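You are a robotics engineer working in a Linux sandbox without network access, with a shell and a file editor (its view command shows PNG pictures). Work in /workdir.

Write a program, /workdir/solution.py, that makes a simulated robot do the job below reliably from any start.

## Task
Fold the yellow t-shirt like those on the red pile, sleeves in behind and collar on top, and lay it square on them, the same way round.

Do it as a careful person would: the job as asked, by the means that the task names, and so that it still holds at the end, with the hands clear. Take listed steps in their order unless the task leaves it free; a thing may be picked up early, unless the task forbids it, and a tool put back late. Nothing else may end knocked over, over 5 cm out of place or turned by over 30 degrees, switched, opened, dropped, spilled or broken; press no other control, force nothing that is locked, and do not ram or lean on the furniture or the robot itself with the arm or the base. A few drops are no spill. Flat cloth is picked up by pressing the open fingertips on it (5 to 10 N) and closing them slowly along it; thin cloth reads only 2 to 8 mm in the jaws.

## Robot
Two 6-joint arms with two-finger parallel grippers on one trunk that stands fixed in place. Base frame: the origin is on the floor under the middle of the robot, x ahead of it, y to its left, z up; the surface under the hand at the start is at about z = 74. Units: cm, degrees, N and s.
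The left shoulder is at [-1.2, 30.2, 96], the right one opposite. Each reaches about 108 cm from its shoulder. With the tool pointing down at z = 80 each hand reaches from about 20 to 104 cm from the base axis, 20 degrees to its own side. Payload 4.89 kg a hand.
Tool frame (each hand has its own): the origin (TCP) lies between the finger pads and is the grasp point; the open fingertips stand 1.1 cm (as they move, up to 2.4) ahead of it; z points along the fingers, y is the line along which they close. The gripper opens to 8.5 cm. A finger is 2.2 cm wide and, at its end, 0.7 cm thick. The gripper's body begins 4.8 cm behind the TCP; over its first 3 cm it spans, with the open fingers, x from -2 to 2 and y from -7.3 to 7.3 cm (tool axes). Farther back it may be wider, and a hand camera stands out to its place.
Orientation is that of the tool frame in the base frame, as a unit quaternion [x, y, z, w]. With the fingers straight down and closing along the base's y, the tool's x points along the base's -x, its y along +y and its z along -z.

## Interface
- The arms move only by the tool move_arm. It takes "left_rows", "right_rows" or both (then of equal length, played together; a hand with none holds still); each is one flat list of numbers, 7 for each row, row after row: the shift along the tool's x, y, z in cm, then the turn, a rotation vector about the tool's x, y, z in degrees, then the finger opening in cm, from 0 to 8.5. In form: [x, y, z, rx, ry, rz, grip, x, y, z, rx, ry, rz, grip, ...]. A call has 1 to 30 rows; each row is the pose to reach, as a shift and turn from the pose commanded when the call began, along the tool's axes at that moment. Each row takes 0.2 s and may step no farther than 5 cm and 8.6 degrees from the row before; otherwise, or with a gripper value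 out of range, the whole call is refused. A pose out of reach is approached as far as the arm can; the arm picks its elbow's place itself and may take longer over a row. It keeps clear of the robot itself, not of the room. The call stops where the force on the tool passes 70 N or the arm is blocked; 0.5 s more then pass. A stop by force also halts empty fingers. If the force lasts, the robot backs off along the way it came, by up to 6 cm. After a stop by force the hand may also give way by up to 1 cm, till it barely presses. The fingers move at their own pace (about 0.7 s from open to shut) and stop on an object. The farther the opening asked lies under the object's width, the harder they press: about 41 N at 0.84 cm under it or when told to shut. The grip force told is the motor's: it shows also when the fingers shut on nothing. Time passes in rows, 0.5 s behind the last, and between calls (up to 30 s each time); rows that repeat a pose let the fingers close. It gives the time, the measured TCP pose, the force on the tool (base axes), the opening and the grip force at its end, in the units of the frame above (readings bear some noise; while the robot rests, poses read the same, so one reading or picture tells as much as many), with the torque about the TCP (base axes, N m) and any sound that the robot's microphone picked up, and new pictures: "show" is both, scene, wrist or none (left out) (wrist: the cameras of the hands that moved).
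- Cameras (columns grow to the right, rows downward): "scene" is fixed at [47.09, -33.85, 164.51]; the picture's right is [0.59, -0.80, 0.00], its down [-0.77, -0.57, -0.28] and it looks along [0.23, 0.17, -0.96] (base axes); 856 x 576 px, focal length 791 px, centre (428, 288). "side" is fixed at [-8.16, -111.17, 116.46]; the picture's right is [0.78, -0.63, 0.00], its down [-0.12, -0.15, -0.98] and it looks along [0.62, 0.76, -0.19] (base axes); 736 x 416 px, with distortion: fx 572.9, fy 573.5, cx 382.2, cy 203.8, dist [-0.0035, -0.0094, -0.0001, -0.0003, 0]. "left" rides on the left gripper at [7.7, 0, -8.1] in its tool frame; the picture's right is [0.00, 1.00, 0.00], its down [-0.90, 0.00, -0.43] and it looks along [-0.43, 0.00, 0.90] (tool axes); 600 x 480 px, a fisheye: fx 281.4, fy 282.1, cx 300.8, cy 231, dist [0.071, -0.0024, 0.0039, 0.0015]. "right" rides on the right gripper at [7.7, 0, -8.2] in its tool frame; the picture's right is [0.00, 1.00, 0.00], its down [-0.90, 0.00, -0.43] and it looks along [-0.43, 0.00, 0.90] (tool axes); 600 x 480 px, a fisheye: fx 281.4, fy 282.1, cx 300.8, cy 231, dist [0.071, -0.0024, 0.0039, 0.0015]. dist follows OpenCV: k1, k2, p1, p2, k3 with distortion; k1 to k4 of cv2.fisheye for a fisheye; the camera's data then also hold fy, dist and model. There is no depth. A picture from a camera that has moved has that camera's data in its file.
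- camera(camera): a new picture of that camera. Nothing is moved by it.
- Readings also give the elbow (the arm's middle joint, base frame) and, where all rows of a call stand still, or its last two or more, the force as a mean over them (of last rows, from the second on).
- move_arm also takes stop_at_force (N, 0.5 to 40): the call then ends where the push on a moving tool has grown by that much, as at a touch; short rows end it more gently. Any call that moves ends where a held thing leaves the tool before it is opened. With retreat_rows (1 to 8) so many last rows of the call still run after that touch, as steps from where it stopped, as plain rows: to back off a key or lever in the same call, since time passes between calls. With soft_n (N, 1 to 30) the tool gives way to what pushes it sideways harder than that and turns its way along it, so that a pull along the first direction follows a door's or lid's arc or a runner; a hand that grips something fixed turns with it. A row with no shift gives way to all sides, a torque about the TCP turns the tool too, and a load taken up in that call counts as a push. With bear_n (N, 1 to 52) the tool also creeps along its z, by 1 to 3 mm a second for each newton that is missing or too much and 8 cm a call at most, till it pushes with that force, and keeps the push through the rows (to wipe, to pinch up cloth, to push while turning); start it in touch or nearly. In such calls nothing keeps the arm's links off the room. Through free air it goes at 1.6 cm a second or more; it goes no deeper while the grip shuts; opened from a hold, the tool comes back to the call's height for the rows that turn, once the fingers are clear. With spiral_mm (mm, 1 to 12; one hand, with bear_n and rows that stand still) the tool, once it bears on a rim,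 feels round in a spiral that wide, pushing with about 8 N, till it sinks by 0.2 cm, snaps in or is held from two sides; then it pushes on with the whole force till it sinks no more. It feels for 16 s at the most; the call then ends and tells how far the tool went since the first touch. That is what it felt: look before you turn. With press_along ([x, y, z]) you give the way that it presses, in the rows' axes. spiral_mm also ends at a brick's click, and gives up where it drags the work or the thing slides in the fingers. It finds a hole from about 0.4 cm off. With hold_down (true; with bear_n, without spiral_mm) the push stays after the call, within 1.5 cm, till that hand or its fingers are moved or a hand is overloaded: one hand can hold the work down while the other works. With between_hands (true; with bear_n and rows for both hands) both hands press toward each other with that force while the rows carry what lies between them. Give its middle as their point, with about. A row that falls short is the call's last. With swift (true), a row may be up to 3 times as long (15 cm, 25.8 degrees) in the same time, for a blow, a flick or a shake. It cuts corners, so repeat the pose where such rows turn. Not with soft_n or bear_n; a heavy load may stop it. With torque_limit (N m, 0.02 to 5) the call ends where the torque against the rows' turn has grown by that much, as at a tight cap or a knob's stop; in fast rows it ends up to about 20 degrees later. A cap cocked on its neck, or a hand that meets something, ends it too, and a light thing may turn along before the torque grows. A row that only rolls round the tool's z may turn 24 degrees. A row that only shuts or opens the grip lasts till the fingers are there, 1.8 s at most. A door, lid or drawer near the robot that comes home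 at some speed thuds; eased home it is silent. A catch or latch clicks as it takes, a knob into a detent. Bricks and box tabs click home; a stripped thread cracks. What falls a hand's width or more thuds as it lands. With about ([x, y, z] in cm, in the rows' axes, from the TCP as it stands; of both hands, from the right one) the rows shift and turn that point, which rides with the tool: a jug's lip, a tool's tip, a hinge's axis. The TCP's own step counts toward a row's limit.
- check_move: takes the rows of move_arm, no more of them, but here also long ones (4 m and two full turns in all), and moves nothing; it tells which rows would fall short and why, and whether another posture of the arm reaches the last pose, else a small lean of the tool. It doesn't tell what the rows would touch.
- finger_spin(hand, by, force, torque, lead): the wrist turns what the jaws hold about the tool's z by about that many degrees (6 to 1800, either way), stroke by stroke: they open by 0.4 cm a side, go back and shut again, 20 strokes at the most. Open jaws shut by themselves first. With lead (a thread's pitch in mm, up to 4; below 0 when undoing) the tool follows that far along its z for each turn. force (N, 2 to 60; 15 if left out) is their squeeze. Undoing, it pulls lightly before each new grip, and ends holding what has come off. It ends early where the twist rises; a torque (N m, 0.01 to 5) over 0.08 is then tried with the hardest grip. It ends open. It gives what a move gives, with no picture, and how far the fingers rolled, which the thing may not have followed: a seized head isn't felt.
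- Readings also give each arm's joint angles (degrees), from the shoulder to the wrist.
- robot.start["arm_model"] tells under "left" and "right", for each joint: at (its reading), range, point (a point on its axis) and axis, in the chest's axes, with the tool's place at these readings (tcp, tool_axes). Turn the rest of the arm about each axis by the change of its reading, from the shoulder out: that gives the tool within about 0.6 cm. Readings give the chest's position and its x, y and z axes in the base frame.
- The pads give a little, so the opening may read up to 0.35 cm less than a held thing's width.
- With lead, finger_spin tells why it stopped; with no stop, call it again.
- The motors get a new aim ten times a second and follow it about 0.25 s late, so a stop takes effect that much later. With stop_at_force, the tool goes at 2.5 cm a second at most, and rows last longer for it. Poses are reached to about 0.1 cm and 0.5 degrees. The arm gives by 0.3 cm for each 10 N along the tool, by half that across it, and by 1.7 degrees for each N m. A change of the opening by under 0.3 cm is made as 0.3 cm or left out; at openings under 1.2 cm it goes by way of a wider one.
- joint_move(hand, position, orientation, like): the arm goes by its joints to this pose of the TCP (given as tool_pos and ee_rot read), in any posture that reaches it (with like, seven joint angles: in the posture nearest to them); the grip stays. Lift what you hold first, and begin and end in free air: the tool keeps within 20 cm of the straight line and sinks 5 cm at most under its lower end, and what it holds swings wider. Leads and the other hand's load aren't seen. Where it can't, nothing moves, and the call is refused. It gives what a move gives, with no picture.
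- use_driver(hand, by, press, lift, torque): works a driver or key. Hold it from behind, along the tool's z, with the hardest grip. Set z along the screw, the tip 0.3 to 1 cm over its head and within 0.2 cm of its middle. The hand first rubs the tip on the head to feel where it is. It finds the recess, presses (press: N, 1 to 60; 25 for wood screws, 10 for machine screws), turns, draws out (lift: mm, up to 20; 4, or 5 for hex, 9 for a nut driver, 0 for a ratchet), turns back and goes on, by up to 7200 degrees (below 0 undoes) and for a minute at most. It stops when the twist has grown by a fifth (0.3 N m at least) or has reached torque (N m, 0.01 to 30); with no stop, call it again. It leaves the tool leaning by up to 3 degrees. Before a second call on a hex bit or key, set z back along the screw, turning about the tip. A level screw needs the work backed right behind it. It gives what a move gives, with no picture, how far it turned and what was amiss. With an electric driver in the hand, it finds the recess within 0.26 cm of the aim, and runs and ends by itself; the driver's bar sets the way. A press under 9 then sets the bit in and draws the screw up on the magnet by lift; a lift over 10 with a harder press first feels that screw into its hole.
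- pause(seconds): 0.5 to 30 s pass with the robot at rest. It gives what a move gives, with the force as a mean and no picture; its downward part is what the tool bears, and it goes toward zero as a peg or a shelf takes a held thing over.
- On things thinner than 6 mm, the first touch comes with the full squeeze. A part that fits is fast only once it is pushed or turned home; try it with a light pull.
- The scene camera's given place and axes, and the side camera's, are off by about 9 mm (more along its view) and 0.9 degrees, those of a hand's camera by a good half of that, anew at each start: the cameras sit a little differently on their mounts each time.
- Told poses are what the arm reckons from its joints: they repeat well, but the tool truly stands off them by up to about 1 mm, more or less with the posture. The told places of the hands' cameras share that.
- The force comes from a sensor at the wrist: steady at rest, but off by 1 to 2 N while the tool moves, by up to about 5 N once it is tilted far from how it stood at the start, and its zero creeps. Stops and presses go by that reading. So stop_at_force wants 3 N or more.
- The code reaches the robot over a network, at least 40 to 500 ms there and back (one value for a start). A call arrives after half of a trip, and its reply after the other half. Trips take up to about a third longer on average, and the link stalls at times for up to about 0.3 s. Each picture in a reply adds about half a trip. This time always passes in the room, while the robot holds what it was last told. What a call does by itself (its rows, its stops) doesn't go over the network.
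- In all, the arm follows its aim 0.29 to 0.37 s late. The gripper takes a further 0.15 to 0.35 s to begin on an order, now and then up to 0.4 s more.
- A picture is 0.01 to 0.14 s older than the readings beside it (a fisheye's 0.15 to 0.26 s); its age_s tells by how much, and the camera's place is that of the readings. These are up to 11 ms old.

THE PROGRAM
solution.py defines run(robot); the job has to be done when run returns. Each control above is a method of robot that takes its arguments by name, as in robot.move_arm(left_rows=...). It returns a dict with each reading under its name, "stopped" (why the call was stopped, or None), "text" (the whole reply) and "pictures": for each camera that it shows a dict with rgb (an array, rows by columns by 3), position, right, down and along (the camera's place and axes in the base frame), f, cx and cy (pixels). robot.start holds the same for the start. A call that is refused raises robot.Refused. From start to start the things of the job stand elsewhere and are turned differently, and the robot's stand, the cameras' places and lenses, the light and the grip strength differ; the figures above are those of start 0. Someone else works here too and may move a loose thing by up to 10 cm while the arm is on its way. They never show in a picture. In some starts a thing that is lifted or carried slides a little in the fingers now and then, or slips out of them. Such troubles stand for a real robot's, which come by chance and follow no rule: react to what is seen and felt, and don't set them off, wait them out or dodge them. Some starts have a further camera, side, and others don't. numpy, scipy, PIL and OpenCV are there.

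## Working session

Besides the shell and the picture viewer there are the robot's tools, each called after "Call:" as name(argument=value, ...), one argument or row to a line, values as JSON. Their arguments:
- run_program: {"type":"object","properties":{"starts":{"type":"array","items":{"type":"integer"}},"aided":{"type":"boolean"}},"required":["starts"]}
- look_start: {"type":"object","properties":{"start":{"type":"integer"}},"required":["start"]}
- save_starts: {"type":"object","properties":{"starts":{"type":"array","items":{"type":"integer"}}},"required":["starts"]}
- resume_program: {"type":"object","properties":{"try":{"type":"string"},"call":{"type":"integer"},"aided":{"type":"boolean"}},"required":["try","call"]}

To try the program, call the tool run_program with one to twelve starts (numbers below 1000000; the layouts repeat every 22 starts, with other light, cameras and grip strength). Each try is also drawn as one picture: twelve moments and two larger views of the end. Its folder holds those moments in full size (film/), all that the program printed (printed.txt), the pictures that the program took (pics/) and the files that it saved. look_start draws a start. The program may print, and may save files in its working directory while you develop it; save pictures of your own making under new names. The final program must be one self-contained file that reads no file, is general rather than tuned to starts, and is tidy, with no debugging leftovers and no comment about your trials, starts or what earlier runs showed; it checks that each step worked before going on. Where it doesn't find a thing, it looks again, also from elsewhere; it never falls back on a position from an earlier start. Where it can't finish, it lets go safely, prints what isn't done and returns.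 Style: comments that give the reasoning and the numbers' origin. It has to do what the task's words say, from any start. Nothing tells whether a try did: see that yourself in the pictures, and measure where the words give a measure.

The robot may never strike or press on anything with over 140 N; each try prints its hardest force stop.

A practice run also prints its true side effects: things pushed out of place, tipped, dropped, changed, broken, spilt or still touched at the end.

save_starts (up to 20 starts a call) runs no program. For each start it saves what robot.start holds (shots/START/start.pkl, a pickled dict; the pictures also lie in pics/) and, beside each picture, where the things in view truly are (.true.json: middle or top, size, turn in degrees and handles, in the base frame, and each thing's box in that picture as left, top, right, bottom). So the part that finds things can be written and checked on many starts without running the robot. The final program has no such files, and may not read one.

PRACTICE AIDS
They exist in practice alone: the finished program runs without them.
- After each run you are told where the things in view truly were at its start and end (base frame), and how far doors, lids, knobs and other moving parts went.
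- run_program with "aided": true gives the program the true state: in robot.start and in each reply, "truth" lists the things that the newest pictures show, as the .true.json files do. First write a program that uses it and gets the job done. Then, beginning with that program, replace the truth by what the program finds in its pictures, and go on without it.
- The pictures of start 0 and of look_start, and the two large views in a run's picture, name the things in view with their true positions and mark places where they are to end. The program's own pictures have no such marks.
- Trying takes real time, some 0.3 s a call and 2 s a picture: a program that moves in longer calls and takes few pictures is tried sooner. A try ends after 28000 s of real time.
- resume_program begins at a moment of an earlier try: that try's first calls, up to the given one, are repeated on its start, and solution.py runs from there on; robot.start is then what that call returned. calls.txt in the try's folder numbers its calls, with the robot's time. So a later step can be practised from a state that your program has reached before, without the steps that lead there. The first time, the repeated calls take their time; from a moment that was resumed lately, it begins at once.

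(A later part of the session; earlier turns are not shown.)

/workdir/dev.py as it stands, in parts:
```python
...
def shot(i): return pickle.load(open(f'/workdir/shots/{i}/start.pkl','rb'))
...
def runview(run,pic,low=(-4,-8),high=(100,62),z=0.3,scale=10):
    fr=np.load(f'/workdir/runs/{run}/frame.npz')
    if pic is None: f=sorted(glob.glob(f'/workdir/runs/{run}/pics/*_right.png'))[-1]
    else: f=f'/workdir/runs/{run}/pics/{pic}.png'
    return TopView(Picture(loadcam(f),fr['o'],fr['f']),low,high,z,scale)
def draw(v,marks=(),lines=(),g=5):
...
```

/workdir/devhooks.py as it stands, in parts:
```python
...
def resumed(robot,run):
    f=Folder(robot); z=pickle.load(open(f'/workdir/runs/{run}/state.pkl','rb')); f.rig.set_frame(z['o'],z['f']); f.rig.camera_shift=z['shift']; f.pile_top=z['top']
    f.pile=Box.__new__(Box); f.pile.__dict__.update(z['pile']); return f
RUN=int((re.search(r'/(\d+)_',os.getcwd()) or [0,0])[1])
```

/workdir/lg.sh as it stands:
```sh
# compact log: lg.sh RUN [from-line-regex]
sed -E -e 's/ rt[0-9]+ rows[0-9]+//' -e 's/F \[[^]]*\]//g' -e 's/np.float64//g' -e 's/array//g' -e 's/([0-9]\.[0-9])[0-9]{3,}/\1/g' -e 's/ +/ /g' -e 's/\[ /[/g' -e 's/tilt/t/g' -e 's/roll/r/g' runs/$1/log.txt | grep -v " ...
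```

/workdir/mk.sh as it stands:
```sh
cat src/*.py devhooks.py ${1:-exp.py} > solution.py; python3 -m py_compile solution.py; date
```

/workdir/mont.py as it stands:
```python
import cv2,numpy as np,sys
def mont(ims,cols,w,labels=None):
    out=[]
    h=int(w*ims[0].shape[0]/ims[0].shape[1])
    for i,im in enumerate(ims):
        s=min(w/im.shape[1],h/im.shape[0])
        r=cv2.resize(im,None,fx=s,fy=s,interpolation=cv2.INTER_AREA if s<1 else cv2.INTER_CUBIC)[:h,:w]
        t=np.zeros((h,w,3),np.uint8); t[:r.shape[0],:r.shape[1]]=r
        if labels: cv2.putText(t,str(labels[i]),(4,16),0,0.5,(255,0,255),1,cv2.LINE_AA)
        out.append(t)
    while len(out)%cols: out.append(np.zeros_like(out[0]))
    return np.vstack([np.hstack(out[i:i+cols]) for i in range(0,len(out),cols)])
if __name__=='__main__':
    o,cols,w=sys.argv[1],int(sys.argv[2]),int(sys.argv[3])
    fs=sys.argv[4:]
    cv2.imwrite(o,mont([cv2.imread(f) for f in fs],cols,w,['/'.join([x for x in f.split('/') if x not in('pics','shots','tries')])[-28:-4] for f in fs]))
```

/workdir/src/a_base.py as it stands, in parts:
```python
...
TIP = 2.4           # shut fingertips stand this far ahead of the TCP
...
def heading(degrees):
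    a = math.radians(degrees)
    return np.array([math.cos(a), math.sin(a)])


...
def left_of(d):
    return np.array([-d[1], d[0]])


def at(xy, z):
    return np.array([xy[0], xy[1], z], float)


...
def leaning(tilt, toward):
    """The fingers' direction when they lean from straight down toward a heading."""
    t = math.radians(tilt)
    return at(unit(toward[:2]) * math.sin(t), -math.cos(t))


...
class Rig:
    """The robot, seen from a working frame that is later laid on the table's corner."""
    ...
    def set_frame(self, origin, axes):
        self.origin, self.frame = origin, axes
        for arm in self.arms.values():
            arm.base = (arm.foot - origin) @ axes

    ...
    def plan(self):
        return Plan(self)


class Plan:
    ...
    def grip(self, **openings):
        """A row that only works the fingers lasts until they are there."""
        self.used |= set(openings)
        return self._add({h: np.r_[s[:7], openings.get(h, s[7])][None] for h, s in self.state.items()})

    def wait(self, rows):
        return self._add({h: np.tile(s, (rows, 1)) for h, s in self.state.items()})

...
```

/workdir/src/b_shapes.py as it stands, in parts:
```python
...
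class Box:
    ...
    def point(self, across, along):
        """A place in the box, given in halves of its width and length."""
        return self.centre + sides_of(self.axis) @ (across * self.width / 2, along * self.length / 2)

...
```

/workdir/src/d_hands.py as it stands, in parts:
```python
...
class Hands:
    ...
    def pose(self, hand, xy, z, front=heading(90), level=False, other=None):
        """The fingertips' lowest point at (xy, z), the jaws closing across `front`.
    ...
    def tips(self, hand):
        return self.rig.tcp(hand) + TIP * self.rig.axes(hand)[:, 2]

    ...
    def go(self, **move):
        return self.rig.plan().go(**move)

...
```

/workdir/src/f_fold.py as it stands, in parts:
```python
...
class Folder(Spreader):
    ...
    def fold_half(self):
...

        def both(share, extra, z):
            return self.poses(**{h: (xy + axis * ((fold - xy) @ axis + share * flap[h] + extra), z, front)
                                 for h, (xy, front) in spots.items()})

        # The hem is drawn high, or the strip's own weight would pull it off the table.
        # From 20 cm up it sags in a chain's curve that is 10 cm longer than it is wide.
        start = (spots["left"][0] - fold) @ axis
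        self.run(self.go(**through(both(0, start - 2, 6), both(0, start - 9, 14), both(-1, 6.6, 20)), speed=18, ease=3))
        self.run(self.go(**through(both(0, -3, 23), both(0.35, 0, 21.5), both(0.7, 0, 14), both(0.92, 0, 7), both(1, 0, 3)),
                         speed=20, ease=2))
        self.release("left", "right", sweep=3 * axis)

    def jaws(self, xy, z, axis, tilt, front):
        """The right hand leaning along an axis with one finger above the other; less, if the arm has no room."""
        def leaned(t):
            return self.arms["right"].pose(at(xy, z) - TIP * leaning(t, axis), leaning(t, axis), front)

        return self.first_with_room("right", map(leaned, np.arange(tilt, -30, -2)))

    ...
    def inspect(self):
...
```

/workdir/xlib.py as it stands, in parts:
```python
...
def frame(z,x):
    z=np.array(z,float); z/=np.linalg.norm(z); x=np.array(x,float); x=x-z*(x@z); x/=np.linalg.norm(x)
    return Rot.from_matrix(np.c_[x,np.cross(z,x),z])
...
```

```bash
cd /workdir && ls runs/042_start67 runs/042_start67/film runs/042_start67/pics | head -120; cat fv.py pv.py zv.py
```

```text
runs/042_start67:
calls.txt
film
film.png
frame.npz
log.txt
pics
printed.txt
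solution.py
state.pkl
top01.png
top02.png
top03.png
top04.png
top05.png
top06.png
top07.png
top08.png
top09.png
top10.png
top11.png
top12.png
top13.png
top14.png
top15.png
top16.png
top17.png
top18.png
top19.png
top20.png
top21.png

runs/042_start67/film:
00_0s.png
01_11s.png
02_30s.png
03_41s.png
04_64s.png
05_78s.png
06_101s.png
07_122s.png
08_154s.png
09_173s.png
10_205s.png
11_216s.png

runs/042_start67/pics:
000_left.json
000_left.png
000_right.json
000_right.png
000_scene.json
000_scene.png
000_side.json
000_side.png
001_right.json
001_right.png
008_right.json
008_right.png
010_right.json
010_right.png
016_right.json
016_right.png
017_right.json
017_right.png
019_right.json
019_right.png
020_left.json
020_left.png
020_right.json
020_right.png
022_right.json
022_right.png
023_right.json
023_right.png
024_left.json
024_left.png
024_right.json
024_right.png
030_left.json
030_left.png
030_right.json
030_right.png
037_right.json
037_right.png
045_left.json
045_left.png
045_right.json
045_right.png
051_left.json
051_left.png
051_right.json
051_right.png
056_left.json
056_left.png
056_right.json
056_right.png
065_right.json
065_right.png
066_right.json
066_right.png
069_right.json
069_right.png
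072_right.json
072_right.png
076_right.json
076_right.png
"""fv.py run: montage of last pictures"""
import sys,glob,cv2
from mont import mont
ims=[];lab=[]
for a in sys.argv[2:]:
    for f in sorted(glob.glob('runs/'+a)):
        ims.append(cv2.imread(f)); lab.append(f[5:].replace('_start','s').replace('pics/','').replace('film/',''))
c=int(sys.argv[1]); cv2.imwrite('v/a.png',mont(ims,c,min(856,1680//c),lab))
"""pv.py RUN N [cols]: last N pictures of any camera"""
import glob,cv2,sys
from mont import mont
r=sys.argv[1]; n=int(sys.argv[2]); c=int(sys.argv[3]) if len(sys.argv)>3 else 4
a=sorted(glob.glob(f'runs/{r}/pics/*.png'))[-n:]; ims=[]
for f in a:
    im=cv2.imread(f); h,w=im.shape[:2]
    ims.append(cv2.resize(im[:, :int(h*1.25)] if 'side' in f else im,(600,480)))
cv2.imwrite('v/a.png',mont(ims,c,1680//c,[f.split('/')[-1][:-4] for f in a]))
"""zv.py SCALE lo_u,lo_v,hi_u,hi_v RUN:i,j : zoomed right-camera pictures by index"""
from dev import *
import sys
sc=float(sys.argv[1]); b=[float(x) for x in sys.argv[2].split(',')]; ims=[];lab=[]
for a in sys.argv[3:]:
    run,idx=a.split(':'); fs=[x for x in sorted(glob.glob(f'runs/{run}/pics/*_right.json')) if json.load(open(x))['position'][2]>112 and json.load(open(x))['along'][2]<-0.8]
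    for i in idx.split(','):
        p=os.path.basename(fs[int(i)])[:-5]; ims.append(draw(runview(run,p,b[:2],b[2:4],b[4] if len(b)>4 else 0.8,sc))); lab.append(run.replace('_start','s')+' '+p[:3])
w=ims[0].shape[1]; cv2.imwrite('v/a.png',mont(ims,min(len(ims),1700//w),w,lab))
```

```bash
cd /workdir && python3 fv.py 3 '042_start67/pics/06[569]_right.png' '042_start67/pics/07[26]_right.png' '042_start67/film/1[01]*' '042_start70/pics/06[3-9]_right.png' '042_start70/pics/07*_right.png'
```

```text
(no output)
```

View /workdir/v/a.png

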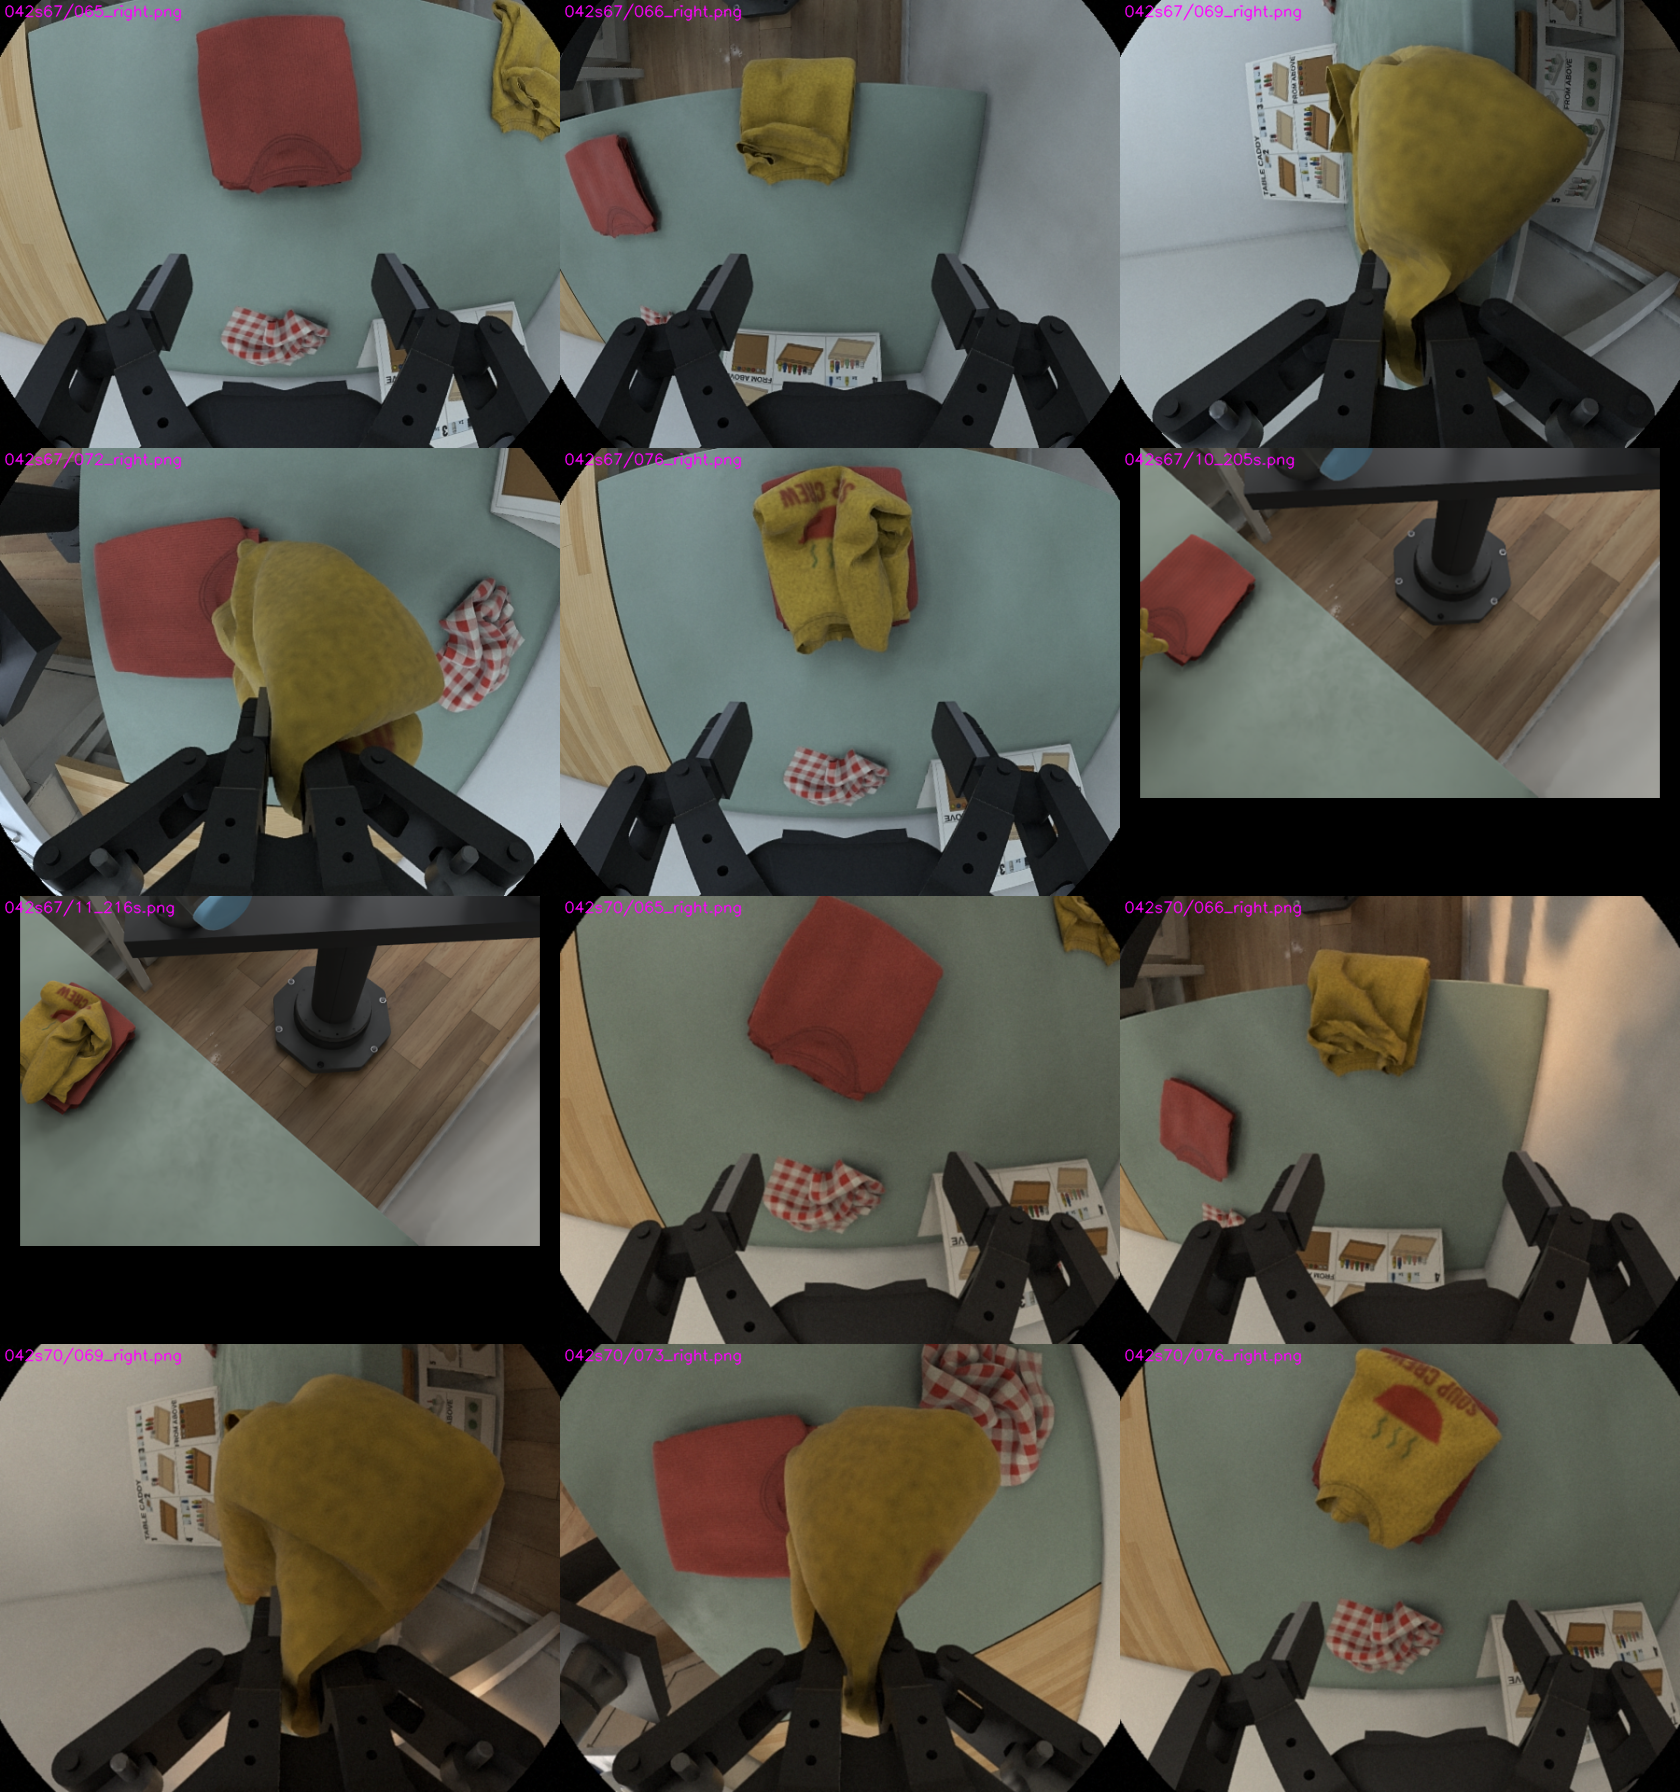

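```bash
cd /workdir && cat dev.py | head -60; cat > z2.py <<'E'
"""z2.py SCALE box RUN:pic,pic : top views of named right-camera pictures"""
from dev import *
import sys
sc=float(sys.argv[1]); b=[float(x) for x in sys.argv[2].split(',')]; ims=[];lab=[]
for a in sys.argv[3:]:
    run,idx=a.split(':')
    for i in idx.split(','):
        p='%03d_right'%int(i); ims.append(draw(runview(run,p,b[:2],b[2:4],b[4] if len(b)>4 else 0.8,sc))); lab.append(run.replace('_start','s')+' '+p[:3])
w=ims[0].shape[1]; cv2.imwrite('v/a.png',mont(ims,min(len(ims),1700//w),w,lab))
E
for s in 67 70 49 50; do ls runs/042_start$s/pics/*right.png | tail -7 | sed 's/.*pics.//;s/_right.png//' | tr '\n' ' '; echo; done; python3 z2.py 14 20,-8,50,22 042_start67:56,66 042_start70:56,66 042_start49:56,66 042_start50:56,66
```

```text
import glob,os,json,pickle,numpy as np,cv2
def source(): return ''.join(open(f).read() for f in sorted(glob.glob('/workdir/src/*.py')))
exec(compile(source(),'main','exec'),globals())
def shot(i): return pickle.load(open(f'/workdir/shots/{i}/start.pkl','rb'))
def loadcam(png):
    c=json.load(open(png[:-4]+'.json')); c['rgb']=cv2.imread(png)[...,::-1].copy(); return c
def save(f,rgb): cv2.imwrite(f,np.ascontiguousarray(rgb[...,::-1]))
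from mont import mont
def things(i):
    ts={}
    for f in glob.glob(f'/workdir/shots/{i%22}/pics/*.true.json'):
        t=json.load(open(f)); t=t if isinstance(t,list) else t['things']
        for x in t:
            if x['name'] not in ts or x['centre'][2]>ts[x['name']]['centre'][2]: ts[x['name']]=x
    return ts
np.set_printoptions(precision=2,suppress=True,linewidth=200)
def runview(run,pic,low=(-4,-8),high=(100,62),z=0.3,scale=10):
    fr=np.load(f'/workdir/runs/{run}/frame.npz')
    if pic is None: f=sorted(glob.glob(f'/workdir/runs/{run}/pics/*_right.png'))[-1]
    else: f=f'/workdir/runs/{run}/pics/{pic}.png'
    return TopView(Picture(loadcam(f),fr['o'],fr['f']),low,high,z,scale)
def draw(v,marks=(),lines=(),g=5):
    im=v.rgb.copy()
    for x in range(-10,110,g):
        for y in range(-10,70,g): cv2.circle(im,tuple(v.cells((x,y)).astype(int)),2 if x%10==0 and y%10==0 else 1,(255,255,255),-1)
    for m in marks: cv2.circle(im,tuple(v.cells(m).astype(int)),3,(255,0,255),1)
    for l in lines: cv2.polylines(im,[v.cells(l).astype(np.int32)],True,(0,0,255),1,cv2.LINE_AA)
    im=np.ascontiguousarray(im[::-1,:,::-1])
    for x in range(0,110,10):
        cv2.putText(im,str(x),(int(v.cells((x,0))[0])-6,im.shape[0]-3),0,0.35,(255,255,0),1)
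        cv2.putText(im,str(x),(2,im.shape[0]-int(v.cells((0,x))[1])+3),0,0.35,(255,255,0),1)
    return im
log=print
def checked(*a): pass
def show(*a,**k): pass
def note(rig,s,p): print('  ',round(rig.now['time_s'],1),*[np.r_[rig.tcp(h)+TIP*rig.axes(h)[:,2],rig.axes(h)[:,2],rig.pose(h)[6]] for h in rig.arms])
051 056 065 066 069 072 076 
051 056 065 066 069 073 076 
050 056 064 065 068 071 075 
050 055 064 065 068 072 076 Traceback (most recent call last):
  File "/workdir/z2.py", line 8, in <module>
    p='%03d_right'%int(i); ims.append(draw(runview(run,p,b[:2],b[2:4],b[4] if len(b)>4 else 0.8,sc))); lab.append(run.replace('_start','s')+' '+p[:3])
                                           ~~~~~~~^^^^^^^^^^^^^^^^^^^^^^^^^^^^^^^^^^^^^^^^^^^^^^^^^
  File "/workdir/dev.py", line 21, in runview
    return TopView(Picture(loadcam(f),fr['o'],fr['f']),low,high,z,scale)
                           ~~~~~~~^^^
  File "/workdir/dev.py", line 6, in loadcam
    c=json.load(open(png[:-4]+'.json')); c['rgb']=cv2.imread(png)[...,::-1].copy(); return c
                ~~~~^^^^^^^^^^^^^^^^^^
FileNotFoundError: [Errno 2] No such file or directory: '/workdir/runs/042_start49/pics/066_right.json'
```

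```bash
cd /workdir && python3 z2.py 14 20,-8,50,22 042_start67:56 042_start70:56 042_start49:56 042_start50:55  042_start67:66 042_start70:66 042_start49:65 042_start50:65
```

```text
(no output)
```

View /workdir/v/a.png

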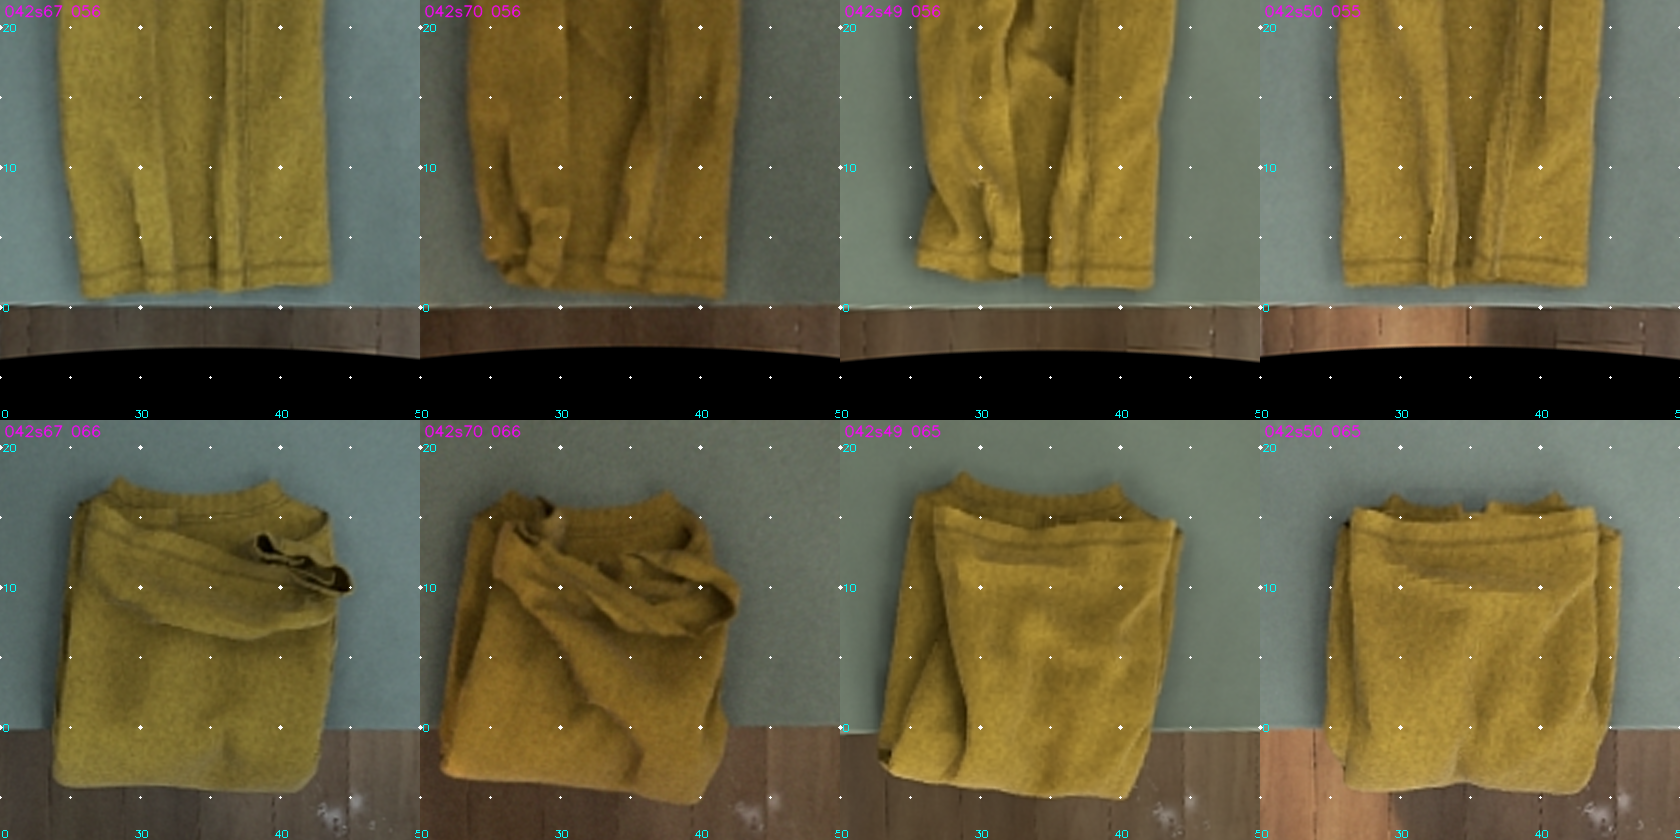

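```bash
cd /workdir && for r in $(ls runs | grep -E '^0(2[5-9]|3|4)'); do if grep -q '^half' runs/$r/log.txt 2>/dev/null; then echo "$r $(grep -v truth runs/$r/log.txt | grep -B1 -A2 '^half' | grep '^t' | sed -E 's/.* l \[([^]]*)\] tilt([0-9]+) roll[-0-9]+ w([0-9.]+) F \[([^]]*)\] r \[([^]]*)\] tilt([0-9]+) roll[-0-9]+ w([0-9.]+) F \[([^]]*)\].*/L t\2 w\3 R t\6 w\7 |/' | tr '\n' ' ') $(grep -v truth runs/$r/log.txt | grep -A3 '^packet' | grep '^t' | sed -E 's/.* r \[([^]]*)\] tilt([0-9]+) roll[-0-9]+ w([0-9.]+).*/\3/' | tr '\n' ' ')"; fi; done; python3 - <<'E'
import sys; sys.path.insert(0,'/workdir')
from dev import *
class R: start=shot(0)
r=Rig(R); print(r.right.__dict__)
for run in ['042_start67','042_start70','042_start49','042_start50']:
    z=np.load(f'/workdir/runs/{run}/frame.npz'); r.set_frame(z['o'],z['f']); print(r.left.base,r.right.base)
E
grep -v truth runs/042_start67/log.txt | grep -B1 -A2 '^half'
```

```text
029_start32 L t1 w0.68 R t12 w0.44 | L t1 w0.59 R t11 w0.41 | L t14 w0.56 R t9 w0.41 |  8.52 0.92 0.80 
034_start25 L t0 w0.36 R t18 w0.44 | L t0 w0.32 R t17 w0.40 | L t11 w0.32 R t18 w0.40 |  8.48 
038_start44 L t0 w0.43 R t6 w0.32 | L t0 w0.43 R t5 w0.32 | L t11 w0.43 R t3 w0.32 |  8.53 0.75 0.67 
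038_start45 L t0 w0.44 R t3 w0.48 | L t0 w0.44 R t2 w0.44 | L t5 w0.44 R t3 w0.44 |  8.52 0.48 0.40 
038_start46 L t0 w0.56 R t12 w0.36 | L t1 w0.32 R t11 w0.36 | L t9 w0.32 R t12 w0.36 |  8.52 0.83 0.80 
042_start49 L t0 w0.39 R t12 w0.25 | L t0 w0.39 R t12 w0.25 | L t5 w0.39 R t11 w0.25 |  8.51 0.73 0.67 
042_start50 L t0 w0.49 R t12 w0.49 | L t0 w0.49 R t11 w0.43 | L t8 w0.49 R t11 w0.43 |  8.51 0.82 0.79 
042_start67 L t0 w0.48 R t9 w0.48 | L t0 w0.40 R t8 w0.24 | L t8 w0.40 R t9 w0.24 |  8.52 0.84 0.79 
042_start70 L t0 w0.36 R t12 w0.24 | L t0 w0.32 R t11 w0.20 | L t5 w0.32 R t12 w0.20 |  8.52 0.84 0.80 
{'name': 'right', 'foot': array([  6.01, -41.99,  96.  ]), 'base': array([  6.01, -41.99,  96.  ]), 'upper': 42.49962522732027, 'fore': 39.19771950127672, 'hand': np.float64(24.20424247312099), 'link': 10.002903959588526, 'offset': 13.40168914581188}
[ 24.84 -82.12  22.  ] [ 84.23 -22.71  22.  ]
[ 25.35 -82.2   21.96] [ 84.56 -22.61  21.96]
[ 26.46 -82.47  21.99] [ 85.13 -22.35  21.99]
[ 25.47 -82.18  21.9 ] [ 84.35 -22.27  21.9 ]
t163.6 rt822 rows20 l [27.7  2.9  0.4] tilt0 roll-98 w0.48 F [-0.3  1.7 11.6] r [41.1  4.   0.4] tilt9 roll48 w0.48 F [ 0.6  1.6 14.5] 
half {'left': (array([27.9,  2.7]), array([ 1., -0.])), 'right': (array([41.3,  3.9]), array([-1.,  0.]))} [33.6 17.2] {'left': np.float64(19.196089506814037), 'right': np.float64(17.53283065812214)}
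t166.9 rt860 rows12 l [ 27.1 -19.8  19.4] tilt0 roll-102 w0.40 F [-0.4  1.  -1.4] r [ 40.6 -18.5  19.7] tilt8 roll23 w0.24 F [-0.4 -0.5 -1.1] 
t170.8 rt887 rows15 l [28.3 12.1  3.2] tilt8 roll-98 w0.40 F [-0.2  0.6  0.2] r [41.6  9.9  3.1] tilt9 roll53 w0.24 F [-0.1 -1.4  0.6] 
```

```bash
cd /workdir && cat > hv.py <<'E'
"""hv.py RUN.. : clamp, hover and final pictures of the right camera"""
import sys,glob,cv2
from mont import mont
rows=[[],[],[]];labs=[[],[],[]]
for r in sys.argv[1:]:
    fs=sorted(glob.glob(f'runs/{r}/pics/*_right.png'))[-3:]
    for k,f in enumerate(fs):
        im=cv2.imread(f); rows[k].append(im[:, 60:540] if k<2 else cv2.resize(im[0:280,160:440],(480,480))); labs[k].append(r.replace('_start','s')+' '+f[-13:-10])
n=len(sys.argv)-1
cv2.imwrite('v/a.png',mont(sum(rows,[]),n,min(400,1900//n),sum(labs,[])))
E
python3 hv.py 038_start44 038_start45 038_start46 042_start67 042_start70 042_start49 042_start50; tail -22 runs/042_start67/calls.txt | cut -c1-150
```

```text
30 122.5 s move_arm
31 127.0 s move_arm
32 130.7 s move_arm
33 134.0 s move_arm
34 143.9 s move_arm
35 147.4 s move_arm
36 150.3 s move_arm
37 153.6 s move_arm
38 163.6 s move_arm
39 166.9 s move_arm
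40 170.8 s move_arm
41 173.1 s move_arm
42 177.6 s move_arm
43 180.4 s move_arm
44 184.5 s move_arm
45 191.4 s move_arm
46 194.3 s move_arm
47 198.1 s move_arm
48 205.0 s move_arm
49 208.7 s move_arm
50 212.2 s move_arm
51 215.9 s move_arm
```

View /workdir/v/a.png

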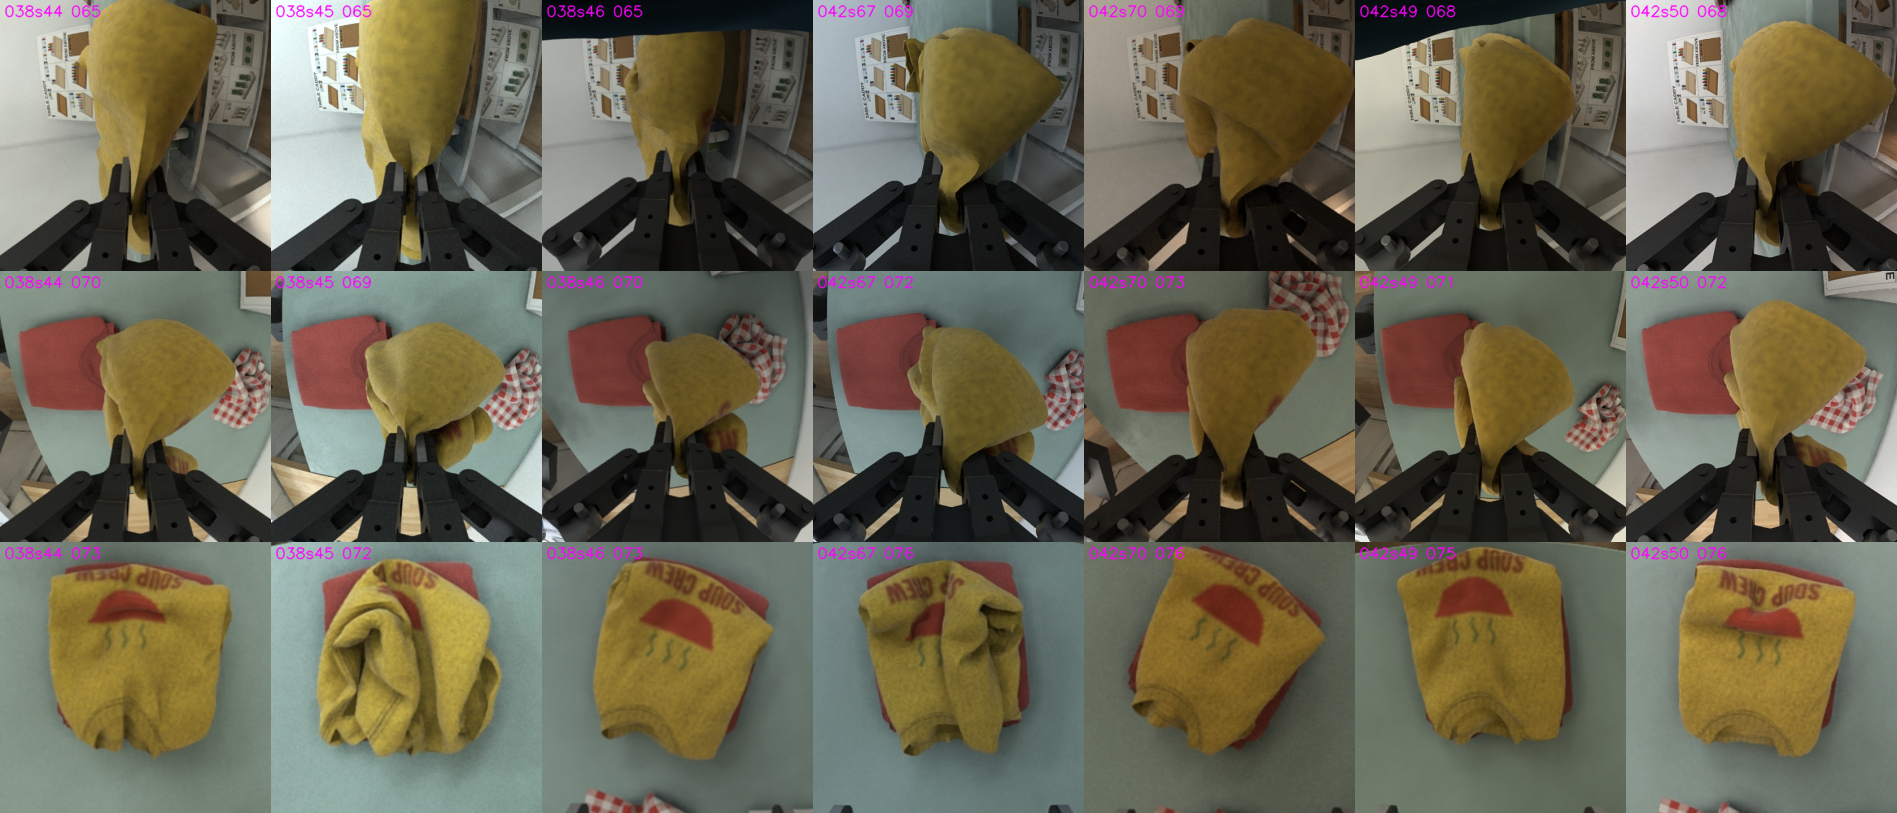

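```bash
cd /workdir && cat > exp.py <<'E'
TRIES=1
def run(robot):
    f=resumed(robot,'042_start67'); self=f
    hang=16.8; axis=heading(86.6); side=left_of(axis); spot=np.array([33.4,1.1])
    self.run(self.go(right=[self.jaws(spot + 0.8 * hang * (1 - math.cos(a)) * axis, (hang + 5) * math.sin(a), axis, tilt, side)
                            for a, tilt in zip(np.radians([20, 45, 70, 90]), (62, 42, 18, 0))], speed=18, ease=3),look=True)
    pile, top = self.pile, self.pile_top
    def above(run, z, tilt):
        return self.jaws(pile.point(0,1) - pile.axis * run, top + z, pile.axis, tilt, -left_of(pile.axis))
    hover = above(-7, hang + 4, 0)
    halfway = self.pose("right", (self.tips("right")[:2] + hover[:2]) / 2, top + hang + 5)
    self.run(self.go(right=[halfway, hover], ease=6).wait(2), look=True)
    for step in [[(-7,hang+3,50)],[(-3,hang-3,50),(3,hang-5,50)],[(9,0.5*hang,50)],[(hang+1.0,1.5,50)]]:
        self.run(self.go(right=[above(*s) for s in step],speed=14,ease=2),look=True)
    depth = pile.length + 1 - hang
    self.run(self.rig.plan().grip(right=3.0).go(right=[above(hang+1+depth + 1, 4, 44), above(hang+1+depth + 3, 12, 20)], speed=12))
    self.inspect()
E
sh mk.sh
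```

```text
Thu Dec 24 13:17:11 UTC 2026
```

Call:
resume_program(
  try="042_start67",
  call=46,
)

```text
start 67: the program ran to its end; ended at 221 s after 8 calls; force stops 0; side effects: none; picture: runs/043_start67/film.png
truly, at the start (base frame, cm): yellow t-shirt middle [67.7, -35.4, 76.6], its own corners (two of the hem, then the upper outer ends) [[62.4, -32.6, 74.6], [67.7, -31.7, 74.2], [65.7, -38.3, 74.1], [78.8, -26.0, 74.7]], the middle of its top edge [73.2, -36.1, 74.2], 20% lying open; folded red t-shirt middle [38.8, -66.1, 77.1], turned -128.0 degrees; folded red t-shirt middle [39.7, -67.2, 75.0], turned -130.0 degrees
truly, at the end (base frame, cm): yellow t-shirt middle [38.6, -65.7, 80.1], its own corners (two of the hem, then the upper outer ends) [[49.9, -70.5, 78.4], [45.5, -76.9, 78.8], [40.9, -61.4, 80.1], [38.7, -66.0, 81.3]], the middle of its top edge [47.1, -74.8, 78.9], 22% lying open; folded red t-shirt middle [38.8, -66.1, 77.1], turned -128.0 degrees; folded red t-shirt middle [39.7, -67.2, 75.0], turned -130.0 degrees
final [-1.1 -2.2 -0.4  2.1] -3.2 1.7
```

```bash
cd /workdir; sh lg.sh 043_start67; python3 pv.py 043_start67 8 4
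```

```text
t198.1 l [29.8 -48.1 33.9] t0 r-15 w8.47 r [34.2 14.5 21.8] t0 r45 w0.79 
t205.1 l [29.8 -48.1 33.9] t0 r-15 w8.47 r [75.9 35.9 24.7] t0 r-77 w0.79 
t207.7 l [29.8 -48.1 33.9] t0 r-15 w8.47 r [75.9 35.9 23.6] t49 r-77 w0.76 
t210.1 l [29.8 -48.1 33.9] t0 r-15 w8.47 r [77.3 26. 15.6] t48 r-71 w0.76 
t211.8 l [29.8 -48.1 33.9] t0 r-15 w8.47 r [78. 20.1 12.2] t32 r-67 w0.76 
t213.8 l [29.8 -48.1 33.9] t0 r-15 w8.47 r [79.1 11.4 5.5] t10 r-64 w0.76 
t217.0 l [29.8 -48.1 33.9] t0 r-15 w8.47 r [80.4 1.2 15.7] t12 r-65 w2.95 
t220.7 l [29.8 -48.1 33.9] t0 r-15 w8.47 r [78.3 23.7 29.7] t0 r9 w8.52 
final [-1.1 -2.2 -0.4 2.1] -3.2 1.7 3.6
```

View /workdir/v/a.png

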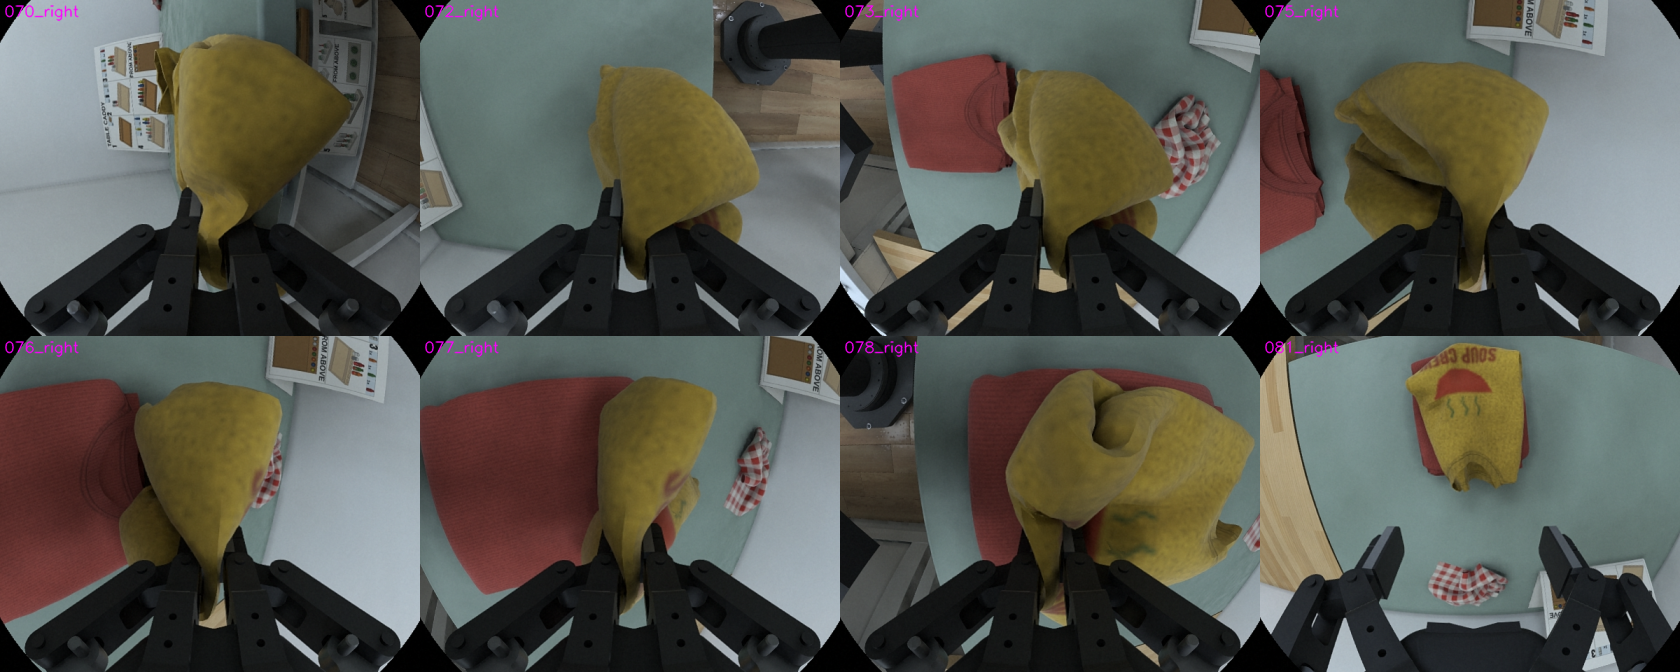

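```bash
cd /workdir && python3 - <<'E'
s=open('exp.py').read()
s=s.replace("hover = above(-7,","hover = above(-2.6,")
s=s.replace("[[(-7,hang+3,50)],[(-3,hang-3,50),(3,hang-5,50)],[(9,0.5*hang,50)],[(hang+1.0,1.5,50)]]",
 "[[(-1.5,hang-0.5,0)],[(2.5,0.9*hang,15)],[(0.38*hang,0.78*hang,35)],[(0.62*hang,0.6*hang,48)],[(0.85*hang,0.36*hang,50)],[(hang+1.0,1.5,50)]]")
s=s.replace("speed=18, ease=3),look=True)","speed=18, ease=3))")
open('exp.py','w').write(s)
E
sh mk.sh
```

```text
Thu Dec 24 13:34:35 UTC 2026
```

Call:
resume_program(
  try="042_start67",
  call=46,
)

```text
start 67: the program ran to its end; ended at 222 s after 10 calls; force stops 0; side effects: none; picture: runs/044_start67/film.png
truly, at the start (base frame, cm): yellow t-shirt middle [67.7, -35.4, 76.6], its own corners (two of the hem, then the upper outer ends) [[62.4, -32.6, 74.6], [67.7, -31.7, 74.2], [65.7, -38.3, 74.1], [78.8, -26.0, 74.7]], the middle of its top edge [73.2, -36.1, 74.2], 20% lying open; folded red t-shirt middle [38.8, -66.1, 77.1], turned -128.0 degrees; folded red t-shirt middle [39.7, -67.2, 75.0], turned -130.0 degrees
truly, at the end (base frame, cm): yellow t-shirt middle [38.0, -66.4, 80.1], its own corners (two of the hem, then the upper outer ends) [[49.0, -69.7, 78.5], [43.6, -73.3, 78.3], [41.1, -61.2, 80.2], [38.7, -66.5, 79.5]], the middle of its top edge [47.8, -74.8, 78.3], 23% lying open; folded red t-shirt middle [38.8, -66.1, 77.1], turned -128.0 degrees; folded red t-shirt middle [39.7, -67.2, 75.0], turned -130.0 degrees
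final [-1.6 -0.8 -0.4  2.5] -2.4 2.1
```

```bash
cd /workdir; sh lg.sh 044_start67; python3 pv.py 044_start67 8 4
```

```text
t198.1 l [29.8 -48.1 33.9] t0 r-15 w8.47 r [34.2 14.4 21.8] t0 r45 w0.79 
t205.0 l [29.8 -48.1 33.9] t0 r-15 w8.47 r [76.5 31.6 24.7] t0 r-76 w0.79 
t206.6 l [29.8 -48.1 33.9] t0 r-15 w8.47 r [76.6 30.4 20.1] t0 r-76 w0.79 
t208.2 l [29.8 -48.1 33.9] t0 r-15 w8.47 r [77.2 26.6 18.9] t15 r-72 w0.76 
t209.9 l [29.8 -48.1 33.9] t0 r-15 w8.47 r [77.6 22.6 17. ] t34 r-69 w0.76 
t211.5 l [29.8 -48.1 33.9] t0 r-15 w8.47 r [78.1 18.7 13.8] t28 r-67 w0.76 
t213.2 l [29.8 -48.1 33.9] t0 r-15 w8.47 r [78.7 14.8 9.9] t17 r-65 w0.76 
t214.8 l [29.8 -48.1 33.9] t0 r-15 w8.47 r [79.1 11.4 5.4] t10 r-64 w0.79 
t217.9 l [29.8 -48.1 33.9] t0 r-15 w8.47 r [80.4 1.2 15.8] t12 r-64 w3.00 
t221.6 l [29.8 -48.1 33.9] t0 r-15 w8.47 r [78.4 23.6 29.7] t0 r9 w8.52 
final [-1.6 -0.8 -0.4 2.5] -2.3 2.0 1.7
```

View /workdir/v/a.png

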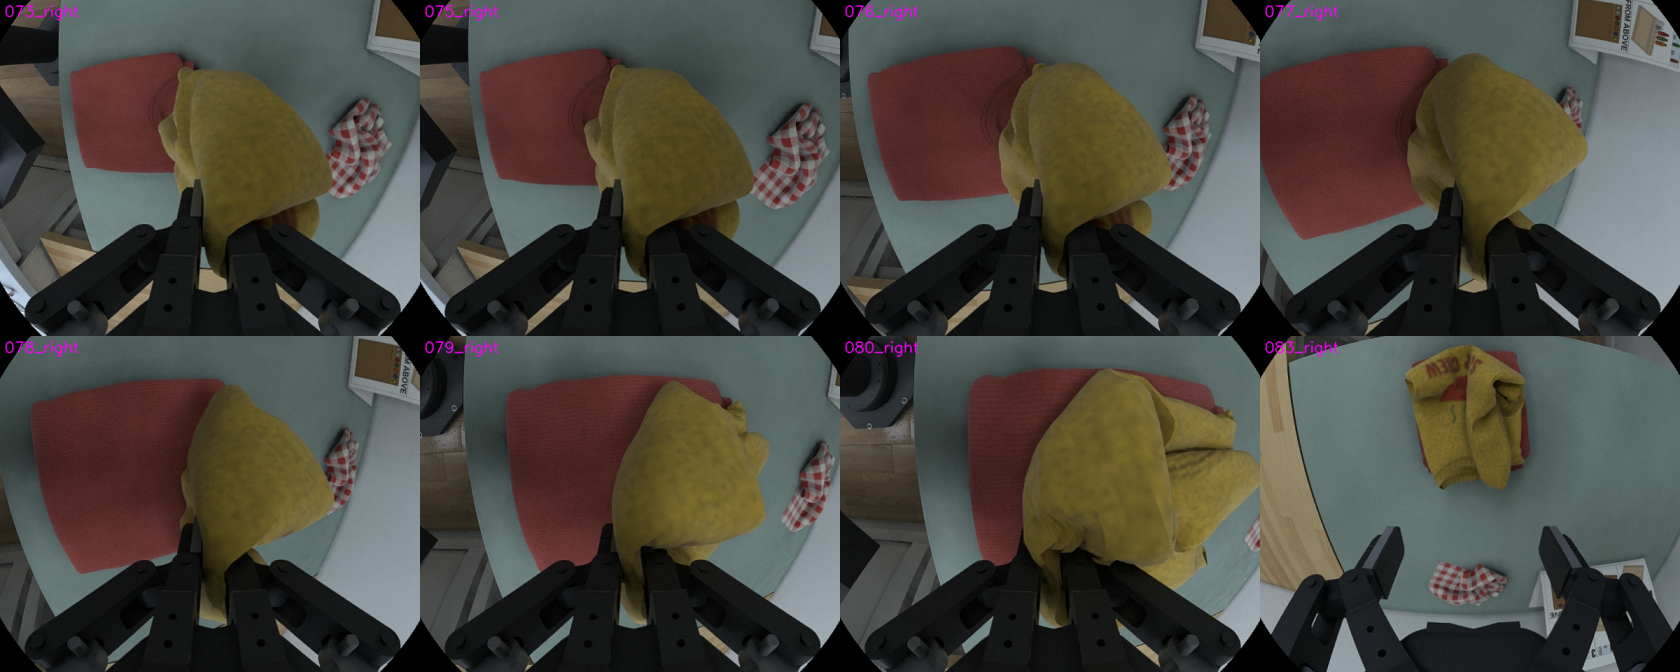

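```bash
cd /workdir && cat > exp.py <<'E'
TRIES=1
def run(robot):
    f=resumed(robot,'042_start67'); self=f
    hang=16.8; axis=heading(86.6); side=left_of(axis); spot=np.array([33.4,1.1])
    def lifted(x,z,t):
        fingers=leaning(t,axis)
        return self.arms["right"].pose(at(spot+x*hang*axis,z*hang)-TIP*fingers,fingers,side)
    for step in [[(0.06,0.3,45),(0.24,0.5,12),(0.55,0.68,-25)],[(0.85,0.88,-15)],[(0.95,1.0,0),(0.95,1.3,0)]]:
        self.run(self.go(right=[lifted(*s) for s in step], speed=14, ease=2),look=True)
    pile, top = self.pile, self.pile_top
    def above(run, z, tilt):
        return self.jaws(pile.point(0,1) - pile.axis * run, top + z, pile.axis, tilt, -left_of(pile.axis))
    hover = above(-2.6, hang + 4, 0)
    halfway = self.pose("right", (self.tips("right")[:2] + hover[:2]) / 2, top + hang + 5)
    self.run(self.go(right=[halfway, hover], ease=6).wait(2), look=True)
    for step in [[(-1.5,hang-0.5,0),(2.5,0.9*hang,15),(0.38*hang,0.78*hang,35)],[(0.62*hang,0.6*hang,48)],[(0.85*hang,0.36*hang,50),(hang+1.6,1.5,50)]]:
        self.run(self.go(right=[above(*s) for s in step],speed=14,ease=2),look=True)
    depth = pile.length + 1 - hang
    self.run(self.rig.plan().grip(right=3.0).go(right=[above(hang+1+depth + 1, 4, 44), above(hang+1+depth + 3, 12, 20)], speed=12))
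    self.inspect()
E
sh mk.sh
```

```text
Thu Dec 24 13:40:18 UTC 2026
```

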